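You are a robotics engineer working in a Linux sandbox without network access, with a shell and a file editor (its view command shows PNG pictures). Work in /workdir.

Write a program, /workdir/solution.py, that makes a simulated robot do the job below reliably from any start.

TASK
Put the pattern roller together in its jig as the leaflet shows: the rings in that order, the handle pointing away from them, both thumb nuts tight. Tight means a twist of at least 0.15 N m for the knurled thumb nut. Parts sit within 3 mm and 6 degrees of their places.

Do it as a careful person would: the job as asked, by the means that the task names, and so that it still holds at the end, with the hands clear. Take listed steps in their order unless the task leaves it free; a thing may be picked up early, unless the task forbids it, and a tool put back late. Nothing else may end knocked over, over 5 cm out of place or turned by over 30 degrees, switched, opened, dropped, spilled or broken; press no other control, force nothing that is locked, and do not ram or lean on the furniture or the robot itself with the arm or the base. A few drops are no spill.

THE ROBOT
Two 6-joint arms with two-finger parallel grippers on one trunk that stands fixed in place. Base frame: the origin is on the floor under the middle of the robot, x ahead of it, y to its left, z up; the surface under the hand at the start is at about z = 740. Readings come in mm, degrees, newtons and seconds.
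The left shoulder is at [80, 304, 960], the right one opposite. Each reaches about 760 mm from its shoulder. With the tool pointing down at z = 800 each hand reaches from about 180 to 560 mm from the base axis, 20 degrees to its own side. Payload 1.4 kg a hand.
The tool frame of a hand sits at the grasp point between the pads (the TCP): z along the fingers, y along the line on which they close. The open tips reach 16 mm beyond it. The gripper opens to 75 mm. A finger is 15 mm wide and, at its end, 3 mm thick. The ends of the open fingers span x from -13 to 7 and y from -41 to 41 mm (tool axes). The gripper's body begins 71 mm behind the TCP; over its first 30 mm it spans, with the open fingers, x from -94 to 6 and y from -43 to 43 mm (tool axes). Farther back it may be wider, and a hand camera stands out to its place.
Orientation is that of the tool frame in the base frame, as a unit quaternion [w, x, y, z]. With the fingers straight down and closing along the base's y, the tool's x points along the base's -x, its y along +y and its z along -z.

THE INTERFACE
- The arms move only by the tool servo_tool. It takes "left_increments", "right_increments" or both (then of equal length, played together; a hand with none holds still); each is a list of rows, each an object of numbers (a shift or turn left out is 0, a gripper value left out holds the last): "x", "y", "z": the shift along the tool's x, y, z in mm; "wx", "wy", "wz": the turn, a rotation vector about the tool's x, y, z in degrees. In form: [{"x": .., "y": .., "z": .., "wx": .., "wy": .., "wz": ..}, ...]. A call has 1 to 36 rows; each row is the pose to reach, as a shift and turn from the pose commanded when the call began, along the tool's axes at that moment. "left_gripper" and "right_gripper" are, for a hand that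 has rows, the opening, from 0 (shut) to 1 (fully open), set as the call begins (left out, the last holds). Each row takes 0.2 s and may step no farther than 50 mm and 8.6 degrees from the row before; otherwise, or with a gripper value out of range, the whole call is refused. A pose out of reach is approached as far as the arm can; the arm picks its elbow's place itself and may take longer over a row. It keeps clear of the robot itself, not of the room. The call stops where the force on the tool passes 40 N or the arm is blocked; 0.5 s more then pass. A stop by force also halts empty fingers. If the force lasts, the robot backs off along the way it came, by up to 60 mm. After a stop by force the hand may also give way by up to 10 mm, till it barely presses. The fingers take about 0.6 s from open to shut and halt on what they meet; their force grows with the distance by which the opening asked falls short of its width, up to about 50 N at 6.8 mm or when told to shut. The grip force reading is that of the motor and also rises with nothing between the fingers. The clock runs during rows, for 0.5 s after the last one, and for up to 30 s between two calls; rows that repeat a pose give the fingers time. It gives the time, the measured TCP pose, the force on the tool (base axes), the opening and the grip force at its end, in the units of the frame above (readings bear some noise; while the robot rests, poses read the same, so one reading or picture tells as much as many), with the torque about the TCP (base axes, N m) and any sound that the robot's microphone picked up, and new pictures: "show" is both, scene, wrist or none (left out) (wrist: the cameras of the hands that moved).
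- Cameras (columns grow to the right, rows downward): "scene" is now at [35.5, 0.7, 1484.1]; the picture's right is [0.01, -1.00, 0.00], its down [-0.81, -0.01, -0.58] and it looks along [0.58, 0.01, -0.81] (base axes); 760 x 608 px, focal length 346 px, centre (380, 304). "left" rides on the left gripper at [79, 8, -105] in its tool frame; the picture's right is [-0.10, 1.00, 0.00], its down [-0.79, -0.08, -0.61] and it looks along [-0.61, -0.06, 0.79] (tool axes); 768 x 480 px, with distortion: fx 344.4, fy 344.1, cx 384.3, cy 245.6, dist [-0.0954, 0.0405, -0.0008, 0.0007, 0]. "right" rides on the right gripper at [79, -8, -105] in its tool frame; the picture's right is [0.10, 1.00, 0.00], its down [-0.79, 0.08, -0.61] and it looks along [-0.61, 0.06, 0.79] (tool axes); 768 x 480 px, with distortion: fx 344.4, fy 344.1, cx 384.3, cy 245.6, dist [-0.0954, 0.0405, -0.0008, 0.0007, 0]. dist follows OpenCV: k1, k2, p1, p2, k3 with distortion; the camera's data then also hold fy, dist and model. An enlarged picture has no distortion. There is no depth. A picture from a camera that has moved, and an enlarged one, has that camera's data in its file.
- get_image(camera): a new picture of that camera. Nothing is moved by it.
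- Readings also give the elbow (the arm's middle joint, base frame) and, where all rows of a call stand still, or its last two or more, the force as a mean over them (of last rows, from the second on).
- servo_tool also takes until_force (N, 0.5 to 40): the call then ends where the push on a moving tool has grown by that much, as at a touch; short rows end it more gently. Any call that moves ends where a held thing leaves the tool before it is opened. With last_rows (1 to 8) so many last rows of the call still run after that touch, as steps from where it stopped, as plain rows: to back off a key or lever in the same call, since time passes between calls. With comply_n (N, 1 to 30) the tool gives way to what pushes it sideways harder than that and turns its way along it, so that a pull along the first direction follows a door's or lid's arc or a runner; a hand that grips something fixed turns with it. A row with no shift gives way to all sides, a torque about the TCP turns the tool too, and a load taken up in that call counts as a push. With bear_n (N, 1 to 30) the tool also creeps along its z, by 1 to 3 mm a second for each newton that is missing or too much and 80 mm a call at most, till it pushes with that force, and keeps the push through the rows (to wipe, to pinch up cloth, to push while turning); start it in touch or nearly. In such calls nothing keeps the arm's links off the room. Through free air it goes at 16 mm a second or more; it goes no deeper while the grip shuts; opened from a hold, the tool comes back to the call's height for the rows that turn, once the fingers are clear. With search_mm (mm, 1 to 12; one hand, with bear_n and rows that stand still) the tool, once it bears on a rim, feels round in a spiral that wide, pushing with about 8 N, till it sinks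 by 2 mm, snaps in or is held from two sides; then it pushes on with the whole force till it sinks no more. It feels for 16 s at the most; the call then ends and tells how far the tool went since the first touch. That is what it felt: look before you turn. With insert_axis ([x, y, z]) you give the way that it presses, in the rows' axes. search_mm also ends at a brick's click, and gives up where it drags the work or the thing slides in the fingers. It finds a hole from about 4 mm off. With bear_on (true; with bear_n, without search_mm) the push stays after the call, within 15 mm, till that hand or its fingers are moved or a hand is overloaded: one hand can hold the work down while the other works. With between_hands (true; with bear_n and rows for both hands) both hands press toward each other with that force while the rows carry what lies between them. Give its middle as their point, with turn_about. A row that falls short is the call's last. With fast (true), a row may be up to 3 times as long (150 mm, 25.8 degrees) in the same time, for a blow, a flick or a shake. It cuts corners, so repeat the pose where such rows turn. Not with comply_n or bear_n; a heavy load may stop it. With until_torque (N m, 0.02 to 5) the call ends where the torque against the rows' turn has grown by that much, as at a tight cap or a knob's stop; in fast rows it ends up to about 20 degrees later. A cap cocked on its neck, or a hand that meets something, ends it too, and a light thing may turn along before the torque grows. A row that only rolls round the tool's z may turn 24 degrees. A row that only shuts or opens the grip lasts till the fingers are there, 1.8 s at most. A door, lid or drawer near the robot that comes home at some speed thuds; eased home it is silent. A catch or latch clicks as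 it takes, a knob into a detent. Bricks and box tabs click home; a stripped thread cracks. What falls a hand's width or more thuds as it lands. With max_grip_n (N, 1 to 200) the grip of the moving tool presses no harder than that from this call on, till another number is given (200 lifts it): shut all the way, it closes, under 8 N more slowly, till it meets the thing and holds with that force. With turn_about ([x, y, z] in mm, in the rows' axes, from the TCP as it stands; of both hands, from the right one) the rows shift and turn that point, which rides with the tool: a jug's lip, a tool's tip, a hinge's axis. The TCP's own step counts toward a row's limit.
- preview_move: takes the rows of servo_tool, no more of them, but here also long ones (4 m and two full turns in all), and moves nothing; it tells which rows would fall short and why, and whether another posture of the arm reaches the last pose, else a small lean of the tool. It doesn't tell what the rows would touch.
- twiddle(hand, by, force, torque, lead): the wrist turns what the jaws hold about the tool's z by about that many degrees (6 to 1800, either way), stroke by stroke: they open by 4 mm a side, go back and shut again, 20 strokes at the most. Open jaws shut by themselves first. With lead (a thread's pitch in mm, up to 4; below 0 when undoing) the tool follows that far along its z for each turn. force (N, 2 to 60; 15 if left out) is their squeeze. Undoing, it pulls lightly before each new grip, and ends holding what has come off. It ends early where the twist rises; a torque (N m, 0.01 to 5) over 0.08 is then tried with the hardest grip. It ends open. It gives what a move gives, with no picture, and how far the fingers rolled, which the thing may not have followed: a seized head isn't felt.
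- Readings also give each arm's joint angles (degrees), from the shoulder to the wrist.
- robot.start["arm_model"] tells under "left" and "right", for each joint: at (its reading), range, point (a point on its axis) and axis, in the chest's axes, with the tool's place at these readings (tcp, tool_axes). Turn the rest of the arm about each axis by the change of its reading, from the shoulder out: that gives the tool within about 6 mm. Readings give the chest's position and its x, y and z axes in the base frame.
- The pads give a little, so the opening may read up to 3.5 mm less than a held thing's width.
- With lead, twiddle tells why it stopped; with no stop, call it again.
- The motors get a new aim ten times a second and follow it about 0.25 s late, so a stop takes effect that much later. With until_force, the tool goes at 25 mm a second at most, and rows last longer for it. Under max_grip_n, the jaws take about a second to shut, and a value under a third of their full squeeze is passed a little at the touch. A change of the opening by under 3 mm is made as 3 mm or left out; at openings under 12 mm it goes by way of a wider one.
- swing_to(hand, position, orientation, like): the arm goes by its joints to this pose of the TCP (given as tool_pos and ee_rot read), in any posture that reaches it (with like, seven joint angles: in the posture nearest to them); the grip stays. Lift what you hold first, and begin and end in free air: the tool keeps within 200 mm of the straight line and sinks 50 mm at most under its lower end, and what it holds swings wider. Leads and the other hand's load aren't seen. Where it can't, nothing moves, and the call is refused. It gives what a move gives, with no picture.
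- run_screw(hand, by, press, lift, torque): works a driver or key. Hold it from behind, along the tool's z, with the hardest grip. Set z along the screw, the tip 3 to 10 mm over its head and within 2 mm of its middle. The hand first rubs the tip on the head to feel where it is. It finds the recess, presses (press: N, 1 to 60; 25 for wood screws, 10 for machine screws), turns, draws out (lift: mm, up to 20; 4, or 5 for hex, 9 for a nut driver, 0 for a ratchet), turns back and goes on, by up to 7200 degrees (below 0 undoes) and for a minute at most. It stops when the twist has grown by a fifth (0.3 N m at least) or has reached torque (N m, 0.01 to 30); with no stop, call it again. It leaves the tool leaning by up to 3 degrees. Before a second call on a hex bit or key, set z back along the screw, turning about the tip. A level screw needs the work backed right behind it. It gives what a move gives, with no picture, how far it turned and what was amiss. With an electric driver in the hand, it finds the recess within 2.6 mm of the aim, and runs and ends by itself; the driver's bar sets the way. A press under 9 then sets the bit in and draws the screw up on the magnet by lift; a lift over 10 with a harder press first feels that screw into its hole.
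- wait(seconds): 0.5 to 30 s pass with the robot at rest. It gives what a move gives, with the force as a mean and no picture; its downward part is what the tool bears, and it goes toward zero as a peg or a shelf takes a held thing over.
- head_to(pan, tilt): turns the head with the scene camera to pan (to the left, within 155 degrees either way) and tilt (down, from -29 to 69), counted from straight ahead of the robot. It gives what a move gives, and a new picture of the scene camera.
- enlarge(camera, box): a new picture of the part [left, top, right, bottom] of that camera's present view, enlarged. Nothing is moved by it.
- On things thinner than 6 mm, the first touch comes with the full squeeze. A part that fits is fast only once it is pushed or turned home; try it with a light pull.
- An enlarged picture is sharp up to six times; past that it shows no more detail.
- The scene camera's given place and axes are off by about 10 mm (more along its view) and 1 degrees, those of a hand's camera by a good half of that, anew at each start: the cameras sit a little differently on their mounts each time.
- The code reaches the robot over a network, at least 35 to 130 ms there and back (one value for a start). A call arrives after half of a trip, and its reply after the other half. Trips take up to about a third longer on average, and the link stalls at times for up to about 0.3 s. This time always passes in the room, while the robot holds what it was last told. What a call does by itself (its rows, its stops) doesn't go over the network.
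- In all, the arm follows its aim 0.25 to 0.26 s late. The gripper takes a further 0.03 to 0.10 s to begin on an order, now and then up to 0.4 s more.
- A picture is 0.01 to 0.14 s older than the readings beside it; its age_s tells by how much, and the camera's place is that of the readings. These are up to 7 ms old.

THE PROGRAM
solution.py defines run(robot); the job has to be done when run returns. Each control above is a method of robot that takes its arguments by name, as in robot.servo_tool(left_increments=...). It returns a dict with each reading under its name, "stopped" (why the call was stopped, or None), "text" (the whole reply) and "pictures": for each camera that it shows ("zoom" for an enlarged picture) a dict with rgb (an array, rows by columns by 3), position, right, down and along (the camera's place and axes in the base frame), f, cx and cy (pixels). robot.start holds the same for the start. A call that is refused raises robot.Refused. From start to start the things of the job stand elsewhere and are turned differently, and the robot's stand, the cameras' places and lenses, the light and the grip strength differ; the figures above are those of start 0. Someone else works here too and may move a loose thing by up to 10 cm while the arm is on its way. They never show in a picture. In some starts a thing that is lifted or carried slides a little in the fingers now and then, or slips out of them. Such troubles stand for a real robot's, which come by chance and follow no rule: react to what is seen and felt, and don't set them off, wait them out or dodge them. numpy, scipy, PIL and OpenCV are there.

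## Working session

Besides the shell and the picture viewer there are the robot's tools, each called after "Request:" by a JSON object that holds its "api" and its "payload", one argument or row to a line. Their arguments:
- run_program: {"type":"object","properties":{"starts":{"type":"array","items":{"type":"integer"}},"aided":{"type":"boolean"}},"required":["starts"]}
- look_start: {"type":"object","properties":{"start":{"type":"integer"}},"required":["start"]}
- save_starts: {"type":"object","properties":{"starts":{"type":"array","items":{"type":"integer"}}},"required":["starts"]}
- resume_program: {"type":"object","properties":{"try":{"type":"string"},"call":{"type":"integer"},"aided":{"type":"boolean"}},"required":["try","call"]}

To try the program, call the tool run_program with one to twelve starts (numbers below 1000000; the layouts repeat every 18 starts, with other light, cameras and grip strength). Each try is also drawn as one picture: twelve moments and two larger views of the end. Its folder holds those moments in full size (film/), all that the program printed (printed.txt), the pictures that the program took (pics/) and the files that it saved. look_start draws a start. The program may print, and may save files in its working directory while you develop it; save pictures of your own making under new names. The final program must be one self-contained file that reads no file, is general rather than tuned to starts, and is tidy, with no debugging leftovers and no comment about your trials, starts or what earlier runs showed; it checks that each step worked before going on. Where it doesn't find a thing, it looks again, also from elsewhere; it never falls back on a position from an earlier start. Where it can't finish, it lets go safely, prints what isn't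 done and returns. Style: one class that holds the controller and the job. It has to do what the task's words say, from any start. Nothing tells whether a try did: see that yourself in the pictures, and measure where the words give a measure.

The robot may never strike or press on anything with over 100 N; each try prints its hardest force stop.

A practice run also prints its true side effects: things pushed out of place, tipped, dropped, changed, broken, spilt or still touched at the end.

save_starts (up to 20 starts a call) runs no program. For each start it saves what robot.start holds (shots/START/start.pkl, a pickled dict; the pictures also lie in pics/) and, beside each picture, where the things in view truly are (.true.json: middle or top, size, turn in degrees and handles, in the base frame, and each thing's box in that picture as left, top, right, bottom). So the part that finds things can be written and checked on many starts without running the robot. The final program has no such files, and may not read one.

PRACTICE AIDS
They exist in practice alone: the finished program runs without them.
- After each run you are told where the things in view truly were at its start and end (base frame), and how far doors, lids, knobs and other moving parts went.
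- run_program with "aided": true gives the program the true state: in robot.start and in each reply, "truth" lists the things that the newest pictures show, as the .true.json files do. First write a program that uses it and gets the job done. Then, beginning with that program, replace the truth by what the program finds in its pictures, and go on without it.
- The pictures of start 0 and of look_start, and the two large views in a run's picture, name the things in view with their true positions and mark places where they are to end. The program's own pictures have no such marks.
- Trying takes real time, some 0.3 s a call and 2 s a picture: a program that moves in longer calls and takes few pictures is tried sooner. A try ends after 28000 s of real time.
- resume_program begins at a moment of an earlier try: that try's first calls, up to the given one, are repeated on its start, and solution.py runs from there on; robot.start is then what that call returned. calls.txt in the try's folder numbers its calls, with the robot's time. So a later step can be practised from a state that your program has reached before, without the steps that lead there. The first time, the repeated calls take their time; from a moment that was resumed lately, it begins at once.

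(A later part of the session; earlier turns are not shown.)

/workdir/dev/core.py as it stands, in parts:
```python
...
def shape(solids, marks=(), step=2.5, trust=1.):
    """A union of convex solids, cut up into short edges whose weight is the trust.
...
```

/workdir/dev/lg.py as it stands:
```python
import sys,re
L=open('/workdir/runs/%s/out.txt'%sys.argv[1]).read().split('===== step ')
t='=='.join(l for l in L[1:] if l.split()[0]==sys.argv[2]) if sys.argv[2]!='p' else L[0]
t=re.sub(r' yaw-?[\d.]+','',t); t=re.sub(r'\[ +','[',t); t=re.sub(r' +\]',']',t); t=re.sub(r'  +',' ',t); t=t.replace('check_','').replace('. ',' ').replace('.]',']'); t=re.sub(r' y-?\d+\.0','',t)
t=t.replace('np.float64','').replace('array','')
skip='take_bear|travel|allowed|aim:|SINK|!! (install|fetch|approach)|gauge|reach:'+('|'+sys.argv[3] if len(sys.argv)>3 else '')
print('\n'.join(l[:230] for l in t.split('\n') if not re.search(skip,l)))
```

```bash
cd /workdir/dev; python lg.py 037_start53 12 'detect: nut \[\]' | head -50; python lg.py 037_start53 9 'detect' | head -30; grep -h "survey:" ../runs/037_start53/out.txt | sed 's/.*nut/nut/;s/  */ /g' | cut -c1-100 | head -3;  grep -h "DROP" ../runs/037_start5[23]/out.txt; python - <<'E'
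import cv2,numpy as np
a=[cv2.imread('/workdir/runs/037_start%s.jpg'%k) for k in('52/d181','53/d261')]
cv2.imwrite('/workdir/pics/m.png',np.vstack([cv2.resize(x,None,fx=1500/x.shape[1],fy=1500/x.shape[1],interpolation=cv2.INTER_AREA) for x in a]))
E
```

```text
12 nut time 1051.0 real 1710 TRUE [0 0 71] t0
 plan nut right q0.98 open 39 [143 -137.8 18.6] h10 l30 r-0 
1063.4 inspect: nut [146.2 -137.3 7.1] ax[0 0] moved [-0.1 -0.1 -0 0 0 0] #228 TRUE [146 -137 7] t0 [86 86]
1066.6 inspect: nut [146.3 -137.2 7.1] ax[0 -0] moved [0.1 0 -0 0 -0 0] #229 TRUE [146 -137 7] t0 [84 83]
1074.1 hold: slid [-0.1 0 -0.3 0.5] w 22.2 F [0 0 -2] #230 TRUE [146 -137 15] t0 [82 82]
DROP nut [70.6 -5.4 172.3] h17 l30 r-0
 SOUND heard: thud
1080.7 !! servo: it slipped out of the fingers []
1080.7 !! go_to: it slipped out of the fingers []
1080.7 !! thread: it slipped out of the fingers []
1087.8 find_on_rod: None score 0.17 at seat 0.17 median 0.01 #231 TRUE [67 -31 7] t180 
1087.8 detect: nut [(0.66, ([92., -15., 12]))] [0 23 18]
1087.8 survey: #232 nut [92 -15 12] [0 23 18]
==12 nut time 1087.8 real 1765 
 plan nut right q0.28 open 39 [92.5 -15.6 18.7] h-82 l-15 r-0 
1101.0 !! inspect: it is not where it was [38.8 15.3]
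 #233
1108.9 find_on_rod: None score 0.17 at seat 0.17 median 0.01 #234 TRUE [67 -31 7] t180 
1108.9 survey: #235 [34 40 34]
==12 nut time 1108.9 real 1789 
1120.2 detect: nut [((0.68), ([-108., -69., 12]))] [71 59 74]
 plan nut right q0.75 open 39 [-109 -67.9 18.9] h154 l-20 r-0 
1123.8 go_to: NO 
1123.8 approach: NO 
 plan nut right q0.61 open 39 [-107.2 -67.6 21.1] h154 l-5 r10 
1126.0 go_to: NO 
1126.0 approach: NO 
 plan nut right q0.58 open 39 [-108.1 -69.5 21.2] h154 l-5 r-10 
1128.2 go_to: NO 
1128.2 approach: NO 
 plan nut right q0.54 open 39 [-109.9 -66.5 21.7] h154 l-34 r10 
1130.3 go_to: NO 
1130.3 approach: NO 
 plan nut right q0.75 open 39 [-107.1 -70 21.9] h-26 l-15 r10 relay to [-104.2 -104.7 12.2] ax[63.7 -26.3]
1139.0 inspect: nut [-107 -68.9 12.2] ax[-62.9 27.1] moved [0.6 -0.4 -0 -0 0 -1.4] #236 TRUE [-107 -69 11] t90 [76 50]
1143.0 inspect: nut [-106.8 -69.2 12.2] ax[-62.7 27.3] moved [0.2 -0.2 -0 -0 0 -0.1] #237 TRUE [-107 -69 11] t90 [78 77]
1150.5 hold: slid [0.1 0.7 0.8 0.4] w 22.6 F [0 -0 -3] #238 TRUE [-107 -69 19] t90 [82 46]
1150.5 go_to: NO 
1150.5 !! lay_down: there is no place to lay it down []
 release at [-112.6 -267.6 22.6] h-20 l-14 r10 [-113.1 -265.4 12.3] ax[-70.6 19.4]
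1165.3 inspect: nut [-112.4 -265 12.2] ax[72.5 -17.5] moved [0.7 0.4 -0 -0 -0 1.8] #239 TRUE [-113 -265 11] t90 [75 76]
1170.2 find_on_rod: None score 0.17 at seat 0.17 median 0.01 #240 TRUE [67 -31 7] t180 
1170.2 detect: nut [((0.63), ([-113., -265., 12]))] [54 47 31]
1170.2 survey: #241 nut [-113 -265 12] [54 47 31]
==12 nut time 1170.2 real 1881 
 plan nut right q0.76 open 39 [-114.3 -263.4 21.3] h-18 l10 r-9 relay to [-52.5 -107.1 12.2] ax[-49.2 -40.8]
1183.4 inspect: nut [-112.6 -265 12.2] ax[72.4 -17.6] moved [0.5 -0.2 -0 -0 0 0.3] #242 TRUE [-113 -265 11] t90 [77 77]
1186.6 inspect: nut [-113 -265 12.2] ax[72.6 -17.4] moved [-0.4 -0.1 -0 -0 0 0.2] #243 TRUE [-113 -265 11] t90 [76 49]
1192.1 hold: slid [-2.1 -0.3 6.5 2.5] w 22.6 F [1 -0 -2] #244 TRUE [-114 -267 20] t90 [71 38]
 release at [-58 -109.6 28.1] h40 l12 r-10 [-52.3 -108 13.4] ax[-49.3 -40.7]
9 bush time 781.2 real 1282 TRUE [0 0 71] t0
 plan bush right q0.88 open 37 [133.5 -94.7 18.5] h51 l30 r-0 
 793.1 inspect: bush [135.9 -92.4 4.1] ax[0 -0] moved [0.2 -0.3 -0 0 0 -0] #165 TRUE [136 -92 4] t0 [98 99]
 796.3 inspect: bush [136.2 -92.3 4.1] ax[0 -0] moved [0.3 0.1 0 0 0 0] #166 TRUE [136 -92 4] t0 [93 93]
 802.0 hold: slid [1.7 0.1 -1 0.3] w 19.6 F [2 1 -1] #167 TRUE [134 -92 12] t0 [97 16]
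DROP bush [79.4 -28.4 181.9] h36 l24 r-0
 SOUND heard: thud
 808.9 !! servo: it slipped out of the fingers []
 808.9 !! go_to: it slipped out of the fingers []
 808.9 !! thread: it slipped out of the fingers []
 815.9 find_on_rod: None score 0.26 at seat 0.25 median 0.23 #168 TRUE [0 26 12] t0 
 815.9 survey: #169 sleeve [85 -159 22]; plate [-35 -200 9]; nut [146 -137 7]; bush [89 -19 4] [93 0 35]
==9 bush time 815.9 real 1339 
 plan bush right q0.32 open 30 [88.9 -21.5 18.9] h-80 l-25 r-0 relay to [-22.9 -129.4 4] ax[0 0]
 830.7 inspect: bush [88.3 -19.4 4.1] ax[0 0] moved [-0.3 -0 0 0 0 0] #170 TRUE [88 -19 4] t180 [100 100]
 832.8 inspect: bush [88.6 -19.6 4.1] ax[-0 0] moved [0.3 -0.2 0 -0 -0 0] #171 TRUE [88 -19 4] t180 [99 97]
 837.1 hold: slid [0.6 -0 -1 -0] w 21.1 F [1 0 -1] #172 TRUE [88 -19 12] t180 [98 98]
 837.1 go_to: NO 
 837.1 !! lay_down: there is no place to lay it down []
 release at [-63.6 -355 18.8] h-77 l-25 r0 [-64.1 -352.9 5.2] ax[-0.2 0]
 850.3 inspect: bush [-64.3 -352.6 4.1] ax[0 0] moved [-0.2 0.3 -1.1 0 0.2 -0] #173 TRUE [-64 -351 4] t180 [99 99]
 855.6 find_on_rod: None score 0.26 at seat 0.24 median 0.23 #174 TRUE [0 26 12] t0 
 855.6 survey: #175 sleeve [85 -159 22]; plate [-35 -200 9]; nut [146 -137 7]; bush [-64 -351 4] [77 75 78]
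==9 bush time 855.6 real 1396 
 plan bush right q0.88 open 37 [-67.7 -351 18.5] h0 l30 r-0 
 866.2 inspect: bush [-64.2 -350.9 4.1] ax[-0 0] moved [0.1 0.1 -0 0 0 0] #176 TRUE [-64 -351 4] t180 [98 98]
 870.4 inspect: bush [-64.2 -351.1 4.1] ax[-0 -0] moved [0.1 -0.2 0 0 -0 -0] #177 TRUE [-64 -351 4] t180 [94 94]
 876.9 hold: slid [-0.6 0 1 0.3] w 20.4 F [1 -0 -2] #178 TRUE [-64 -351 14] t180 [96 96]
 release at [31.4 43.1 136.6] h20 l31 r0 [35.7 44.7 121.6] ax[-0.2 -0.1]
 898.1 find_on_rod: 1.903840806028171 score 0.81 at seat 0.80 median 0.46 #187 TRUE [0 25 116] t180 [41 97 31]
nut [ 146. -137. 7.]; bush [136. -92. 4.]; bush [124. 114. 4.] [81 83 83]
nut [ 146. -137. 7.]; bush [136. -92. 4.]; bush [124. 114. 4.] [83 85 84]
nut [ 146. -137. 7.]; bush [136. -92. 4.] [84 86 86]
DROP bush [-70.1  52.5 174.4] h52 l20 r-0
DROP sleeve [  59.2 -107.5  199.6] h-6 l20 r0
DROP teal ring [132.4 295.6 166.3] h-0 l20 r-0
DROP pink ring [ 10.6 116.1 180.6] h-51 l16 r-0
DROP handle [  42.5 -191.5  201.5] h34 l21 r-1
DROP yellow ring [  7.8  78.9 200.7] h-72 l-44 r4
DROP bush [ 82.9 -22.1 201.7] h-2 l19 r-0
DROP nut [ -31.2 -187.9  124.8] h87 l34 r0
DROP sleeve [  82.1 -158.9  159.2] h-7 l25 r-0
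DROP teal ring [-22.5 345.4 120.9] h24 l5 r-17
DROP pink ring [-25.8 198.5 130.5] h-1 l20 r0
DROP handle [  56.1 -148.5  202.8] h59 l27 r-0
DROP yellow ring [-134.3  137.5  166.6] h134 l18 r-6
DROP bush [ 79.4 -28.4 181.9] h36 l24 r-0
DROP sleeve [  80.8 -146.   201.3] h-1 l25 r-0
DROP plate [ -51.6 -118.7  130.4] h-87 l19 r-8
DROP nut [ 70.6  -5.4 172.3] h17 l30 r-0
```

View /workdir/pics/m.png

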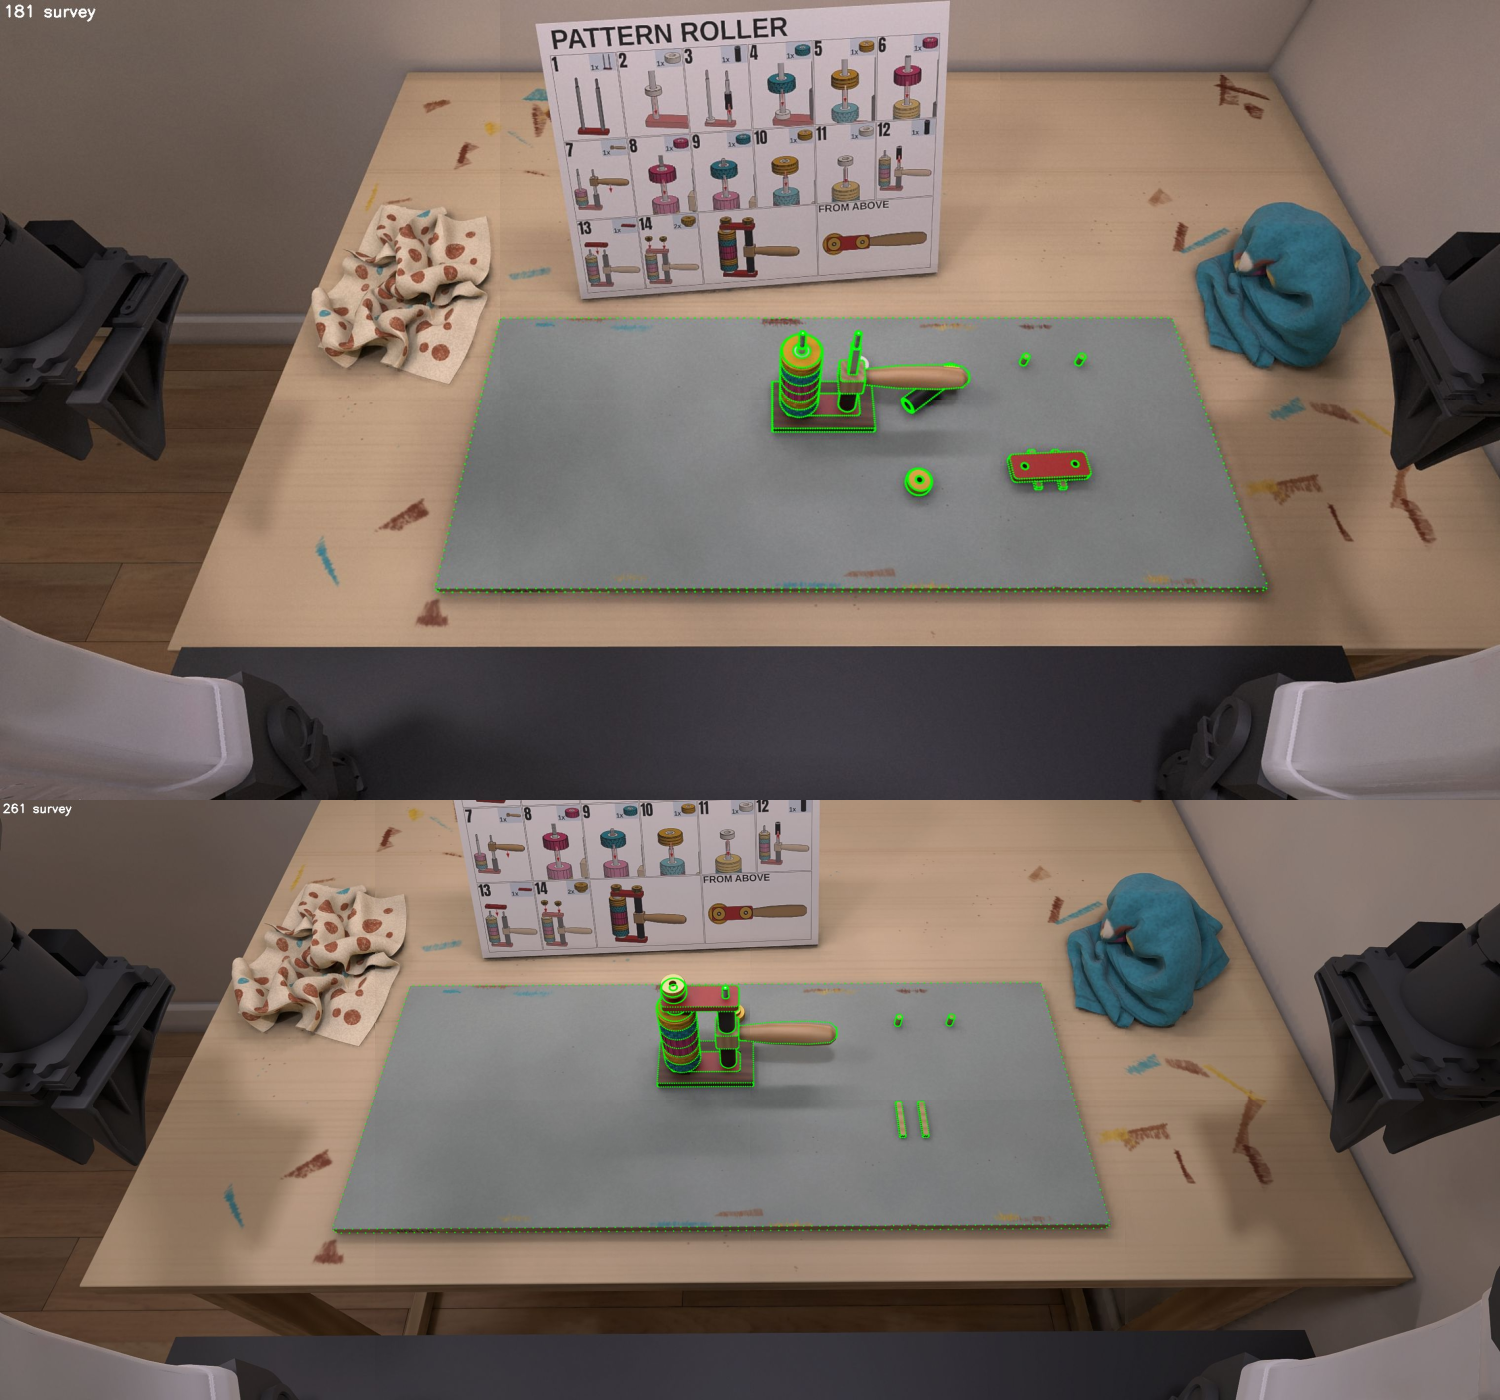

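```bash
cd /workdir && cat build.sh && wc -l src/*.py && ls dev | head -80 && nproc
```

```text
#!/bin/bash
# build.sh [debug|final] ; build.sh resume TRY STEP [extra.py]
cd /workdir
cat src/[a-y]_*.py > solution.py
[ "$1" = final ] && exit
cat src/z_debug.py >> solution.py
if [ "$1" = resume ]; then python - "$2" "$3" <<'P'
import sys,pickle,base64,zlib
raw=open('/workdir/runs/%s/state%02d.pkl'%(sys.argv[1],int(sys.argv[2])),'rb').read(); t=pickle.loads(raw)['time']
open('/workdir/solution.py','a').write('RESUME = %r\n'%base64.b64encode(zlib.compress(raw)))
c=[l.split() for l in open('/workdir/runs/%s/calls.txt'%sys.argv[1])]
print('time',t,[x for x in c if x[3]=='servo_tool' and float(x[1])<=t+.11][-2:])
P
[ -n "$4" ] && cat "$4" >> solution.py
fi
python -m py_compile solution.py
if [ "$1" = debug ] && [ -n "$2" ]; then cat "$2" >> solution.py; python -m py_compile solution.py; fi
   128 src/a_head.py
   136 src/b_models.py
   174 src/c_vision.py
    72 src/d_scene.py
   176 src/e_parts.py
   183 src/f_arm.py
   237 src/g_plan.py
   137 src/h_move.py
   155 src/i_look.py
   168 src/j_work.py
    74 src/k_nuts.py
    98 src/y_main.py
   123 src/z_debug.py
  1861 total
an.py
an2.py
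an3.py
an4.py
an5.py
an6.py
an7.py
base.py
base2.py
bundle.pkl
bundle.py
bundle2.py
cal0.pkl
cal10.pkl
cal8.pkl
calib.txt
core.py
data.py
dims.py
dm.py
dragt.py
drop.py
e1.py
e2.py
e3.py
e4.py
ed.py
fake.py
few.py
fr_left.pkl
fr_right.pkl
g1.py
kin.py
lab.py
lg.py
m1.py
mont.py
mounts.npy
parts18.pkl
parts19.pkl
parts20.pkl
parts21.pkl
parts22.pkl
parts23.pkl
parts24.pkl
parts25.pkl
parts26.pkl
parts27.pkl
parts28.pkl
parts29.pkl
parts30.pkl
parts31.pkl
parts32.pkl
parts33.pkl
parts34.pkl
parts35.pkl
pnp0.py
probe.py
reach.py
rs.py
sb.py
sk.py
sm.py
st.py
sv.py
t1.py
t10.py
t11.py
t12.py
t13.py
t14.py
t15.py
t16.py
t17.py
t18.py
t19.py
t2.py
t20.py
t21.py
t22.py
2
```

```bash
cd /workdir && cat src/a_head.py src/y_main.py src/j_work.py
```

```text
"""Puts the pattern roller together in its jig.

Lengths are mm, angles degrees, poses 4 x 4 matrices. The world frame is the project board's: its origin
is the middle of the board's top, x points away from the robot and z up. A part's z runs along its hole.
"""
from types import SimpleNamespace as Record

import cv2
import numpy as np
from numpy.linalg import inv, norm
from scipy.optimize import least_squares
from scipy.spatial import ConvexHull
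from scipy.spatial.transform import Rotation

EYE = np.eye(4)
UP = np.array([0., 0., 1.])


def turn(axis, angle):
    """Turns about x, y or z (0, 1 or 2) by one angle or an array of them."""
    angle = np.radians(angle)
    i, j = (axis + 1) % 3, (axis + 2) % 3
    pose = np.tile(EYE, np.shape(angle) + (1, 1))
    pose[..., i, i] = pose[..., j, j] = np.cos(angle)
    pose[..., j, i] = np.sin(angle)
    pose[..., i, j] = -np.sin(angle)
    return pose


def shift(*offset):
    """Shifts by a vector, an array of vectors, or x, y and z."""
    offset = np.asarray(offset[0] if len(offset) == 1 else offset, float)
    pose = np.tile(EYE, offset.shape[:-1] + (1, 1))
    pose[..., :3, 3] = offset
    return pose


def nudge(step, pivot=(0, 0, 0)):
    """Shifts the pivot by step[:3] and turns about it by the rotation vector step[3:]."""
    pose = EYE.copy()
    pose[:3, :3] = Rotation.from_rotvec(step[3:], degrees=True).as_matrix()
    pose[:3, 3] = step[:3] + pivot - pose[:3, :3] @ pivot
    return pose


def gap(a, b):
    """The shift and rotation vector, in the outer frame, that lead from pose a to pose b."""
    spin = Rotation.from_matrix(b[..., :3, :3] @ np.swapaxes(a[..., :3, :3], -1, -2))
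    return np.concatenate([b[..., :3, 3] - a[..., :3, 3], spin.as_rotvec(degrees=True)], -1)


def moved(pose, step):
    return nudge(step, pose[:3, 3]) @ pose


def carry(pose, points):
    return points @ np.swapaxes(pose[..., :3, :3], -1, -2) + pose[..., None, :3, 3]


def unit(vector):
    return vector / (norm(vector, axis=-1, keepdims=True) + 1e-12)


def finest(plans):
    return max(plans, key=lambda plan: plan.quality)


def loop(z, half_x, half_y=None, corner=0., at=(0, 0), sides=40):
    """A level circle, or a level rectangle with rounded corners."""
    if half_y is None:
        half_y = corner = half_x
    else:
        sides = 16 if corner else 4
    angle = (np.arange(sides) + .5) * 2 * np.pi / sides
    ray = np.c_[np.cos(angle), np.sin(angle)]
    flat = np.sign(ray) * [half_x - corner, half_y - corner] + corner * ray / np.cos(np.pi / sides) ** .67
    return np.c_[flat + at, np.full(sides, float(z))]


def lathe(*profile, **options):
    return np.vstack([loop(z, radius, **options) for z, radius in profile])


def block(low, high, half_x, half_y, corner=0., at=(0, 0), bevel=0.):
    levels = ((low, bevel), (low + bevel, 0), (high - bevel, 0), (high, bevel))
    return np.vstack([loop(z, half_x - cut, half_y - cut, corner and corner - cut, at) for z, cut in levels])


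def shape(solids, marks=(), step=2.5, trust=1.):
    """A union of convex solids, cut up into short edges whose weight is the trust.

    Marks are further edges: (loop, 1 on top or -1 beneath, weight)."""
    edges, planes = [], []
    for points in solids:
        hull = ConvexHull(points)
        planes.append(np.unique(hull.equations.round(5), axis=0))
        for face, neighbours in enumerate(hull.neighbors):
            for corner, other in enumerate(neighbours):
                one, two = hull.equations[[face, other], :3]
                if face < other and one @ two < .9999:
                    crease = one @ two < (.8 if max(abs(one[2]), abs(two[2])) > .999 else .45)
                    edges.append((*points[np.delete(hull.simplices[face], corner)], one, two, crease, trust))
    for points, side, weight in marks:
        edges += [(a, b, side * UP, side * UP, True, weight) for a, b in zip(points, np.roll(points, 1, 0))]
    pieces = [np.r_[a + (b - a) * (k + .5) / count, unit(b - a), one, two, crease, weight * norm(b - a) / count]
              for a, b, one, two, crease, weight in edges
              for count in [int(np.ceil(norm(b - a) / step))] for k in range(count)]
    pieces, corners = np.array(pieces), np.vstack(solids or [points for points, _, _ in marks])
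    skin = np.vstack([corners, pieces[:, :3]])
    balls = [np.r_[points.mean(0), norm(points - points.mean(0), axis=1).max()] for points in solids]
    return Record(planes=planes, balls=np.array(balls), corners=corners, solids=solids,
                  skin=skin[np.unique((skin / 3).round(), axis=0, return_index=True)[1]],
                  point=pieces[:, :3], along=pieces[:, 3:6], faces=pieces[:, 6:12].reshape(-1, 2, 3),
                  crease=pieces[:, 12] > 0, weight=pieces[:, 13])


def depth(form, points):
    """How far points lie outside a shape; below zero inside."""
    return np.min([(points @ planes[:, :3].T + planes[:, 3]).max(-1) for planes in form.planes], 0)


def crust(form, spacing):
    """Points all over a shape's surface."""
    low, high = form.corners.min(0), form.corners.max(0)
    grid = np.stack(np.meshgrid(*map(np.arange, low + .1, high, [1.5] * 3)), -1).reshape(-1, 3)
    outside = depth(form, grid)
    points = np.vstack([form.corners, grid[(outside < 0) & (outside > -1.6)]])
    return np.vstack([form.corners, points[np.unique((points / spacing).round(), axis=0, return_index=True)[1]]])

    # ---------------------------------------------------------------- the job

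    def __init__(self, robot):
        self.robot, self.state, self.dice = robot, robot.start, np.random.default_rng(0)
        self.base = shift(-480, 0, -BOARD_HEIGHT)
        self.parts, self.seated, self.shunned, self.doubted = [], [], [], []
        self.arms = [self.new_arm('left', -1), self.new_arm('right', 1)]
        self.map_room()

    def prepare(self):
        self.survey()
        for arm in self.arms:
            self.learn_arm(arm)

    def clear_the_way(self):
        """Moves the parts away that the growing roller would shut in. A part may need two moves."""
        for name in 2 * list(KINDS):
            last = [step for step in STEPS if step.name == name][-1]
            near = [part for part in self.parts if part.name == name and norm(part.pose[:2, 3] - JIG[:2, 3]) < 220]
            for part in near:
                now, later = (self.ease_of_picking(name, part.pose, self.relief(part, seated))
                              for seated in ([], STEPS[:last.index]))
                if later <= np.clip(now - .1, 0, .3):
                    plan = self.plan_detour(part, last)
                    if plan.quality > later:
                        plan.carry_out(plan)

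    def arrived(self, step):
        """The loose part that has got to the step's seat, if any."""
        for part in self.parts:
            offset = part.pose[:3, 3] - step.pose[:3, 3]
            if part.name == step.name and norm(offset[:2]) < 3 and offset[2] < step.home:
                return part

    def install(self, step):
        for _ in range(4):
            part = self.arrived(step)
            if part:
                if step.name == 'nut':
                    self.screw(part, step)
                self.forget(part)
                self.seated.append(Record(name=step.name, pose=step.pose))
                return
            self.thread(self.fetch(step), step)
        raise RuntimeError("it won't go home")

    def let_go(self):
        """Frees the hands: a part on its rod is left there, any other is laid on the board."""
        for arm in self.arms:
            if arm.held:
                name, pose = arm.held.name, self.tool(arm) @ arm.held.pose
                if self.on_rod(pose) and pose[2, 3] - KINDS[name].half < STEPS[len(self.seated)].rims[-1] - 5:
                    self.release(arm, KINDS[name].width + 8)
                else:
                    self.lift(arm)
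                    maps = self.relief()
                    self.lay_down(arm, np.vstack([self.free_spots(name, way, 300, maps) for way in KINDS[name].sides]))
            elif self.state[arm.name + '_grip_force'] > 3:
                self.grip(arm, self.width(arm) + 10)

    def persist(self, what, action, step=None):
        """Carries out an action, looking at everything anew after each setback. Tells whether it was done."""
        for attempt in range(7):
            try:
                if attempt:
                    self.let_go()
                    self.survey(step)
                action()
                return True
            except (RuntimeError, ValueError, self.robot.Refused) as setback:
                print(f'{what}: {setback}')
        return False

    def assemble(self):
        """Takes the leaflet's steps, then tries the first nut again, which the second may have eased."""
        for step in STEPS[len(self.seated):]:
            if not self.persist(f'Step {step.index + 1}, {step.name}', lambda: self.install(step), step):
                return False
        return self.persist('Trying the first nut', lambda: self.screw(self.seated[-2], STEPS[-2]))

    def build(self):
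        done = self.persist('Preparing', self.prepare)
        if done:
            self.persist('Making room', self.clear_the_way, STEPS[0])
            done = self.assemble()
        try:
            self.let_go()
            for arm in self.arms:
                self.park(arm)
        except (RuntimeError, ValueError, self.robot.Refused) as setback:
            print(f'Clearing the hands: {setback}')
        left = ', '.join(step.name for step in STEPS[len(self.seated):]) or 'the last check of the first nut'
        print('The roller is put together and both nuts are tight.' if done else f'Not done: {left}.')


def run(robot):
    Roller(robot).build()

    # ---------------------------------------------------------------- handling the parts

    def approach(self, plan):
        """Takes the hand to a part as planned. Tells whether it did; if not, the plan no longer fits."""
        arm, part, planned = plan.arm, plan.part, plan.part.pose
        self.grip(arm, plan.opening)
        if not self.go_to(arm, planned @ plan.grasp @ shift(0, 0, -STANDOFF), planned @ plan.grasp):
            return False
        self.take_bearings(arm)
        for back, tolerance, pace in (16, 1.5, 10), (0, .8, 5):
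            self.inspect(arm, part)
            if norm(gap(planned, part.pose) * (1, 1, 1, .6, .6, .6)) > 7:
                return False
            self.reach(arm, part.pose @ plan.grasp @ shift(0, 0, -back), tolerance, pace)
        return True

    def pick(self, plan):
        """Takes up a part, unless the plan no longer fits. Tells whether it did."""
        arm, part = plan.arm, plan.part
        if not self.approach(plan):
            return False
        before = inv(self.tool(arm)) @ self.measure(arm, part)[0] if 'ring' in part.name else None
        self.grip(arm, 0, 45 if part.name == 'handle' else GRIP_FORCE)
        if abs(self.width(arm) - KINDS[part.name].width + 1.5) > 4:
            self.release(arm, plan.opening)
            raise RuntimeError('the fingers missed it')
        arm.held = Record(name=part.name, planned=inv(plan.grasp), pose=inv(plan.grasp), squash=EYE)
        self.forget(part)
        if before is not None:
            self.gauge_squash(arm, before)
        self.lift(arm)
        self.check_hold(arm)
        return True

    @staticmethod
    def on_rod(pose):
        """Whether a part's hole is over one of the rods."""
        return min(norm(pose[:2, 3] - JIG[:2, 3] - (0, y)) for y in (ROUND_ROD, 0, SQUARE_ROD)) < 5

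    def lift(self, arm):
        pose = self.tool(arm) @ arm.held.pose
        rise = TIP + 8 + KINDS[arm.held.name].half - pose[2, 3] if self.on_rod(pose) else LIFT
        self.glide(arm, shift(0, 0, rise) @ self.tool(arm), 6.)

    def release(self, arm, opening):
        """Opens the fingers and draws them back. Gives the part that they held."""
        part = arm.held and Record(name=arm.held.name, pose=self.tool(arm) @ arm.held.pose)
        arm.held = None
        self.parts += [part] if part else []
        self.grip(arm, opening)
        self.glide(arm, self.tool(arm) @ shift(0, 0, -STANDOFF))
        return part

    def lay_down(self, arm, spots):
        """Lays the held part on the best of the spots, as low as the fingertips allow."""
        opening, tools = KINDS[arm.held.name].width + 10, spots @ inv(arm.held.pose)
        cloud = self.cloud(opening)
        spare = (carry(tools, cloud[:, :3])[..., 2] - cloud[:, 3]).min(1)
        tools = shift(np.clip(.8 - spare, .5, 8)[:, None] * UP) @ tools
        for _ in range(min(6, len(spots))):
            quality = self.rate_picks(arm, tools, opening, self.relief())
            tool = tools[quality.argmax()]
            if quality.any() and self.go_to(arm, shift(0, 0, 25) @ tool, tool):
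                break
        else:
            raise RuntimeError('there is no place to lay it down')
        self.take_bearings(arm)
        self.reach(arm, tool, 1.5, 5.)
        self.inspect(arm, self.release(arm, opening))

    def relay(self, plan):
        if self.pick(plan):
            self.lay_down(plan.arm, plan.spot[None])

    def drag(self, plan):
        """Presses a corner of the fingertips lightly into a part's hole and drags the part along."""
        arm, part, way = plan.arm, plan.part, plan.spot[:3, 3] - plan.part.pose[:3, 3]
        if self.approach(plan):
            track = shift(np.linspace(0, way + 6 * unit(way), 9) - (HOVER + 5) * UP)
            self.follow(arm, self.joint_path(arm, track @ part.pose @ plan.grasp), 2.5, pushing=True)
            part.pose = shift(way) @ part.pose
            self.glide(arm, self.tool(arm) @ shift(0, 0, -STANDOFF))
            self.inspect(arm, part)

    def fetch(self, step):
        """Takes up a part for the step, first laying it elsewhere if it can't go to its seat from where it is."""
        for _ in range(8):
            if not any(part.name == step.name for part in self.parts):
                self.search(step.name)
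            parts = [part for part in self.parts if part.name == step.name]
            parts = [part for part in parts if self.on_rod(part.pose)] or parts
            plan = finest(self.plan_direct(part, step) for part in parts)
            if plan.quality < .2:
                detour = finest(self.plan_detour(part, step) for part in parts)
                if detour.quality > 1.5 * plan.quality:
                    detour.carry_out(detour)
                    continue
            if not plan.quality:
                raise RuntimeError('no hand can take it to its seat')
            if self.pick(plan):
                return plan.arm
        raise RuntimeError('it could not be taken up')

    def thread(self, arm, step):
        """Leads the held part over its rod, feeling for the hole at the stud's tip and shoulder, and lets go.

        A ring fits closely. It is canted till its upper rim leans on the stud, which centres the lower one."""
        known = KINDS[step.name]
        lowest = step.pose[2, 3] - known.half + step.drop

        def holding(underside, aside=(0, 0), cant=0.):
            tool = shift(0, 0, underside + known.half - seat[2, 3]) @ seat @ inv(arm.held.pose)
            along, across = np.cross(tool[:3, 1], UP), tool[:3, 1]
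            offset = (aside[0] - 1.4 * cant) * along + aside[1] * across
            return nudge(np.r_[offset, -CANT * cant * across], np.r_[seat[:2, 3], underside]) @ tool

        def height():
            return (self.tool(arm) @ arm.held.pose)[2, 3] - known.half

        def line_up(underside, aside):
            for _ in range(4):
                self.glide(arm, holding(underside, aside), 5.)
                self.check_aim(arm, anchor)
                if norm(gap(self.tool(arm), holding(underside, aside)) * (1, 1, .4, .3, .3, .3)) < .9:
                    break

        def sink(underside, aside, pace):
            levels = np.linspace(height(), max(underside, lowest), 12)
            cants = np.interp(levels - SHOULDER, (-9, -3.5, 2.5, 3.5), (0, 1, 1, 0)) * ('ring' in step.name)
            tools = [holding(level, aside, cant) for level, cant in zip(levels, cants)]
            self.follow(arm, self.joint_path(arm, tools), pace, 1.5, pushing=True)
            self.check_hold(arm)
            return height() < levels[-1] + 2.3

        for _ in range(6):
            quality = self.rate_seats(arm, step, inv(arm.held.pose)[None], self.relief())[0]
            seat = step.pose @ known.twins[quality.argmax()]
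            if quality.any() and self.go_to(arm, holding(TIP + 10), holding(lowest)):
                break
        else:
            raise RuntimeError("it can't be seated as it is held")
        self.take_bearings(arm)
        anchor = arm.bias
        self.check_aim(arm, anchor)
        for rim in step.rims:
            for aside in FEELERS:
                line_up(rim + 3.5, aside)
                if sink(rim - 4.5, aside, 1.5) and (lowest > rim - 7 or sink(rim - 10, aside, 2.5)):
                    break
            else:
                raise RuntimeError("it won't go over the rod")
        for _ in range(10):
            if height() < lowest + 2.3:
                break
            if not sink(height() - (12 if step.name == 'handle' else 25), (0, 0), 4.):
                self.glide(arm, holding(height() + 3), 4.)
                self.take_bearings(arm)
        self.check_seat(arm, self.release(arm, known.width + 8), step)

    def check_seat(self, arm, part, step):
        """Finds how far down its rod the part has gone."""
        corners = carry(part.pose, KINDS[step.name].form.corners)
        view = self.close_view(arm, step.name, step.pose, corners)
        pose = self.find_on_rod(view, step, self.world(part)[1:] + self.fingers(arm))
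        if pose is None:
            raise RuntimeError('it is not to be seen on its rod')
        part.pose = pose
```

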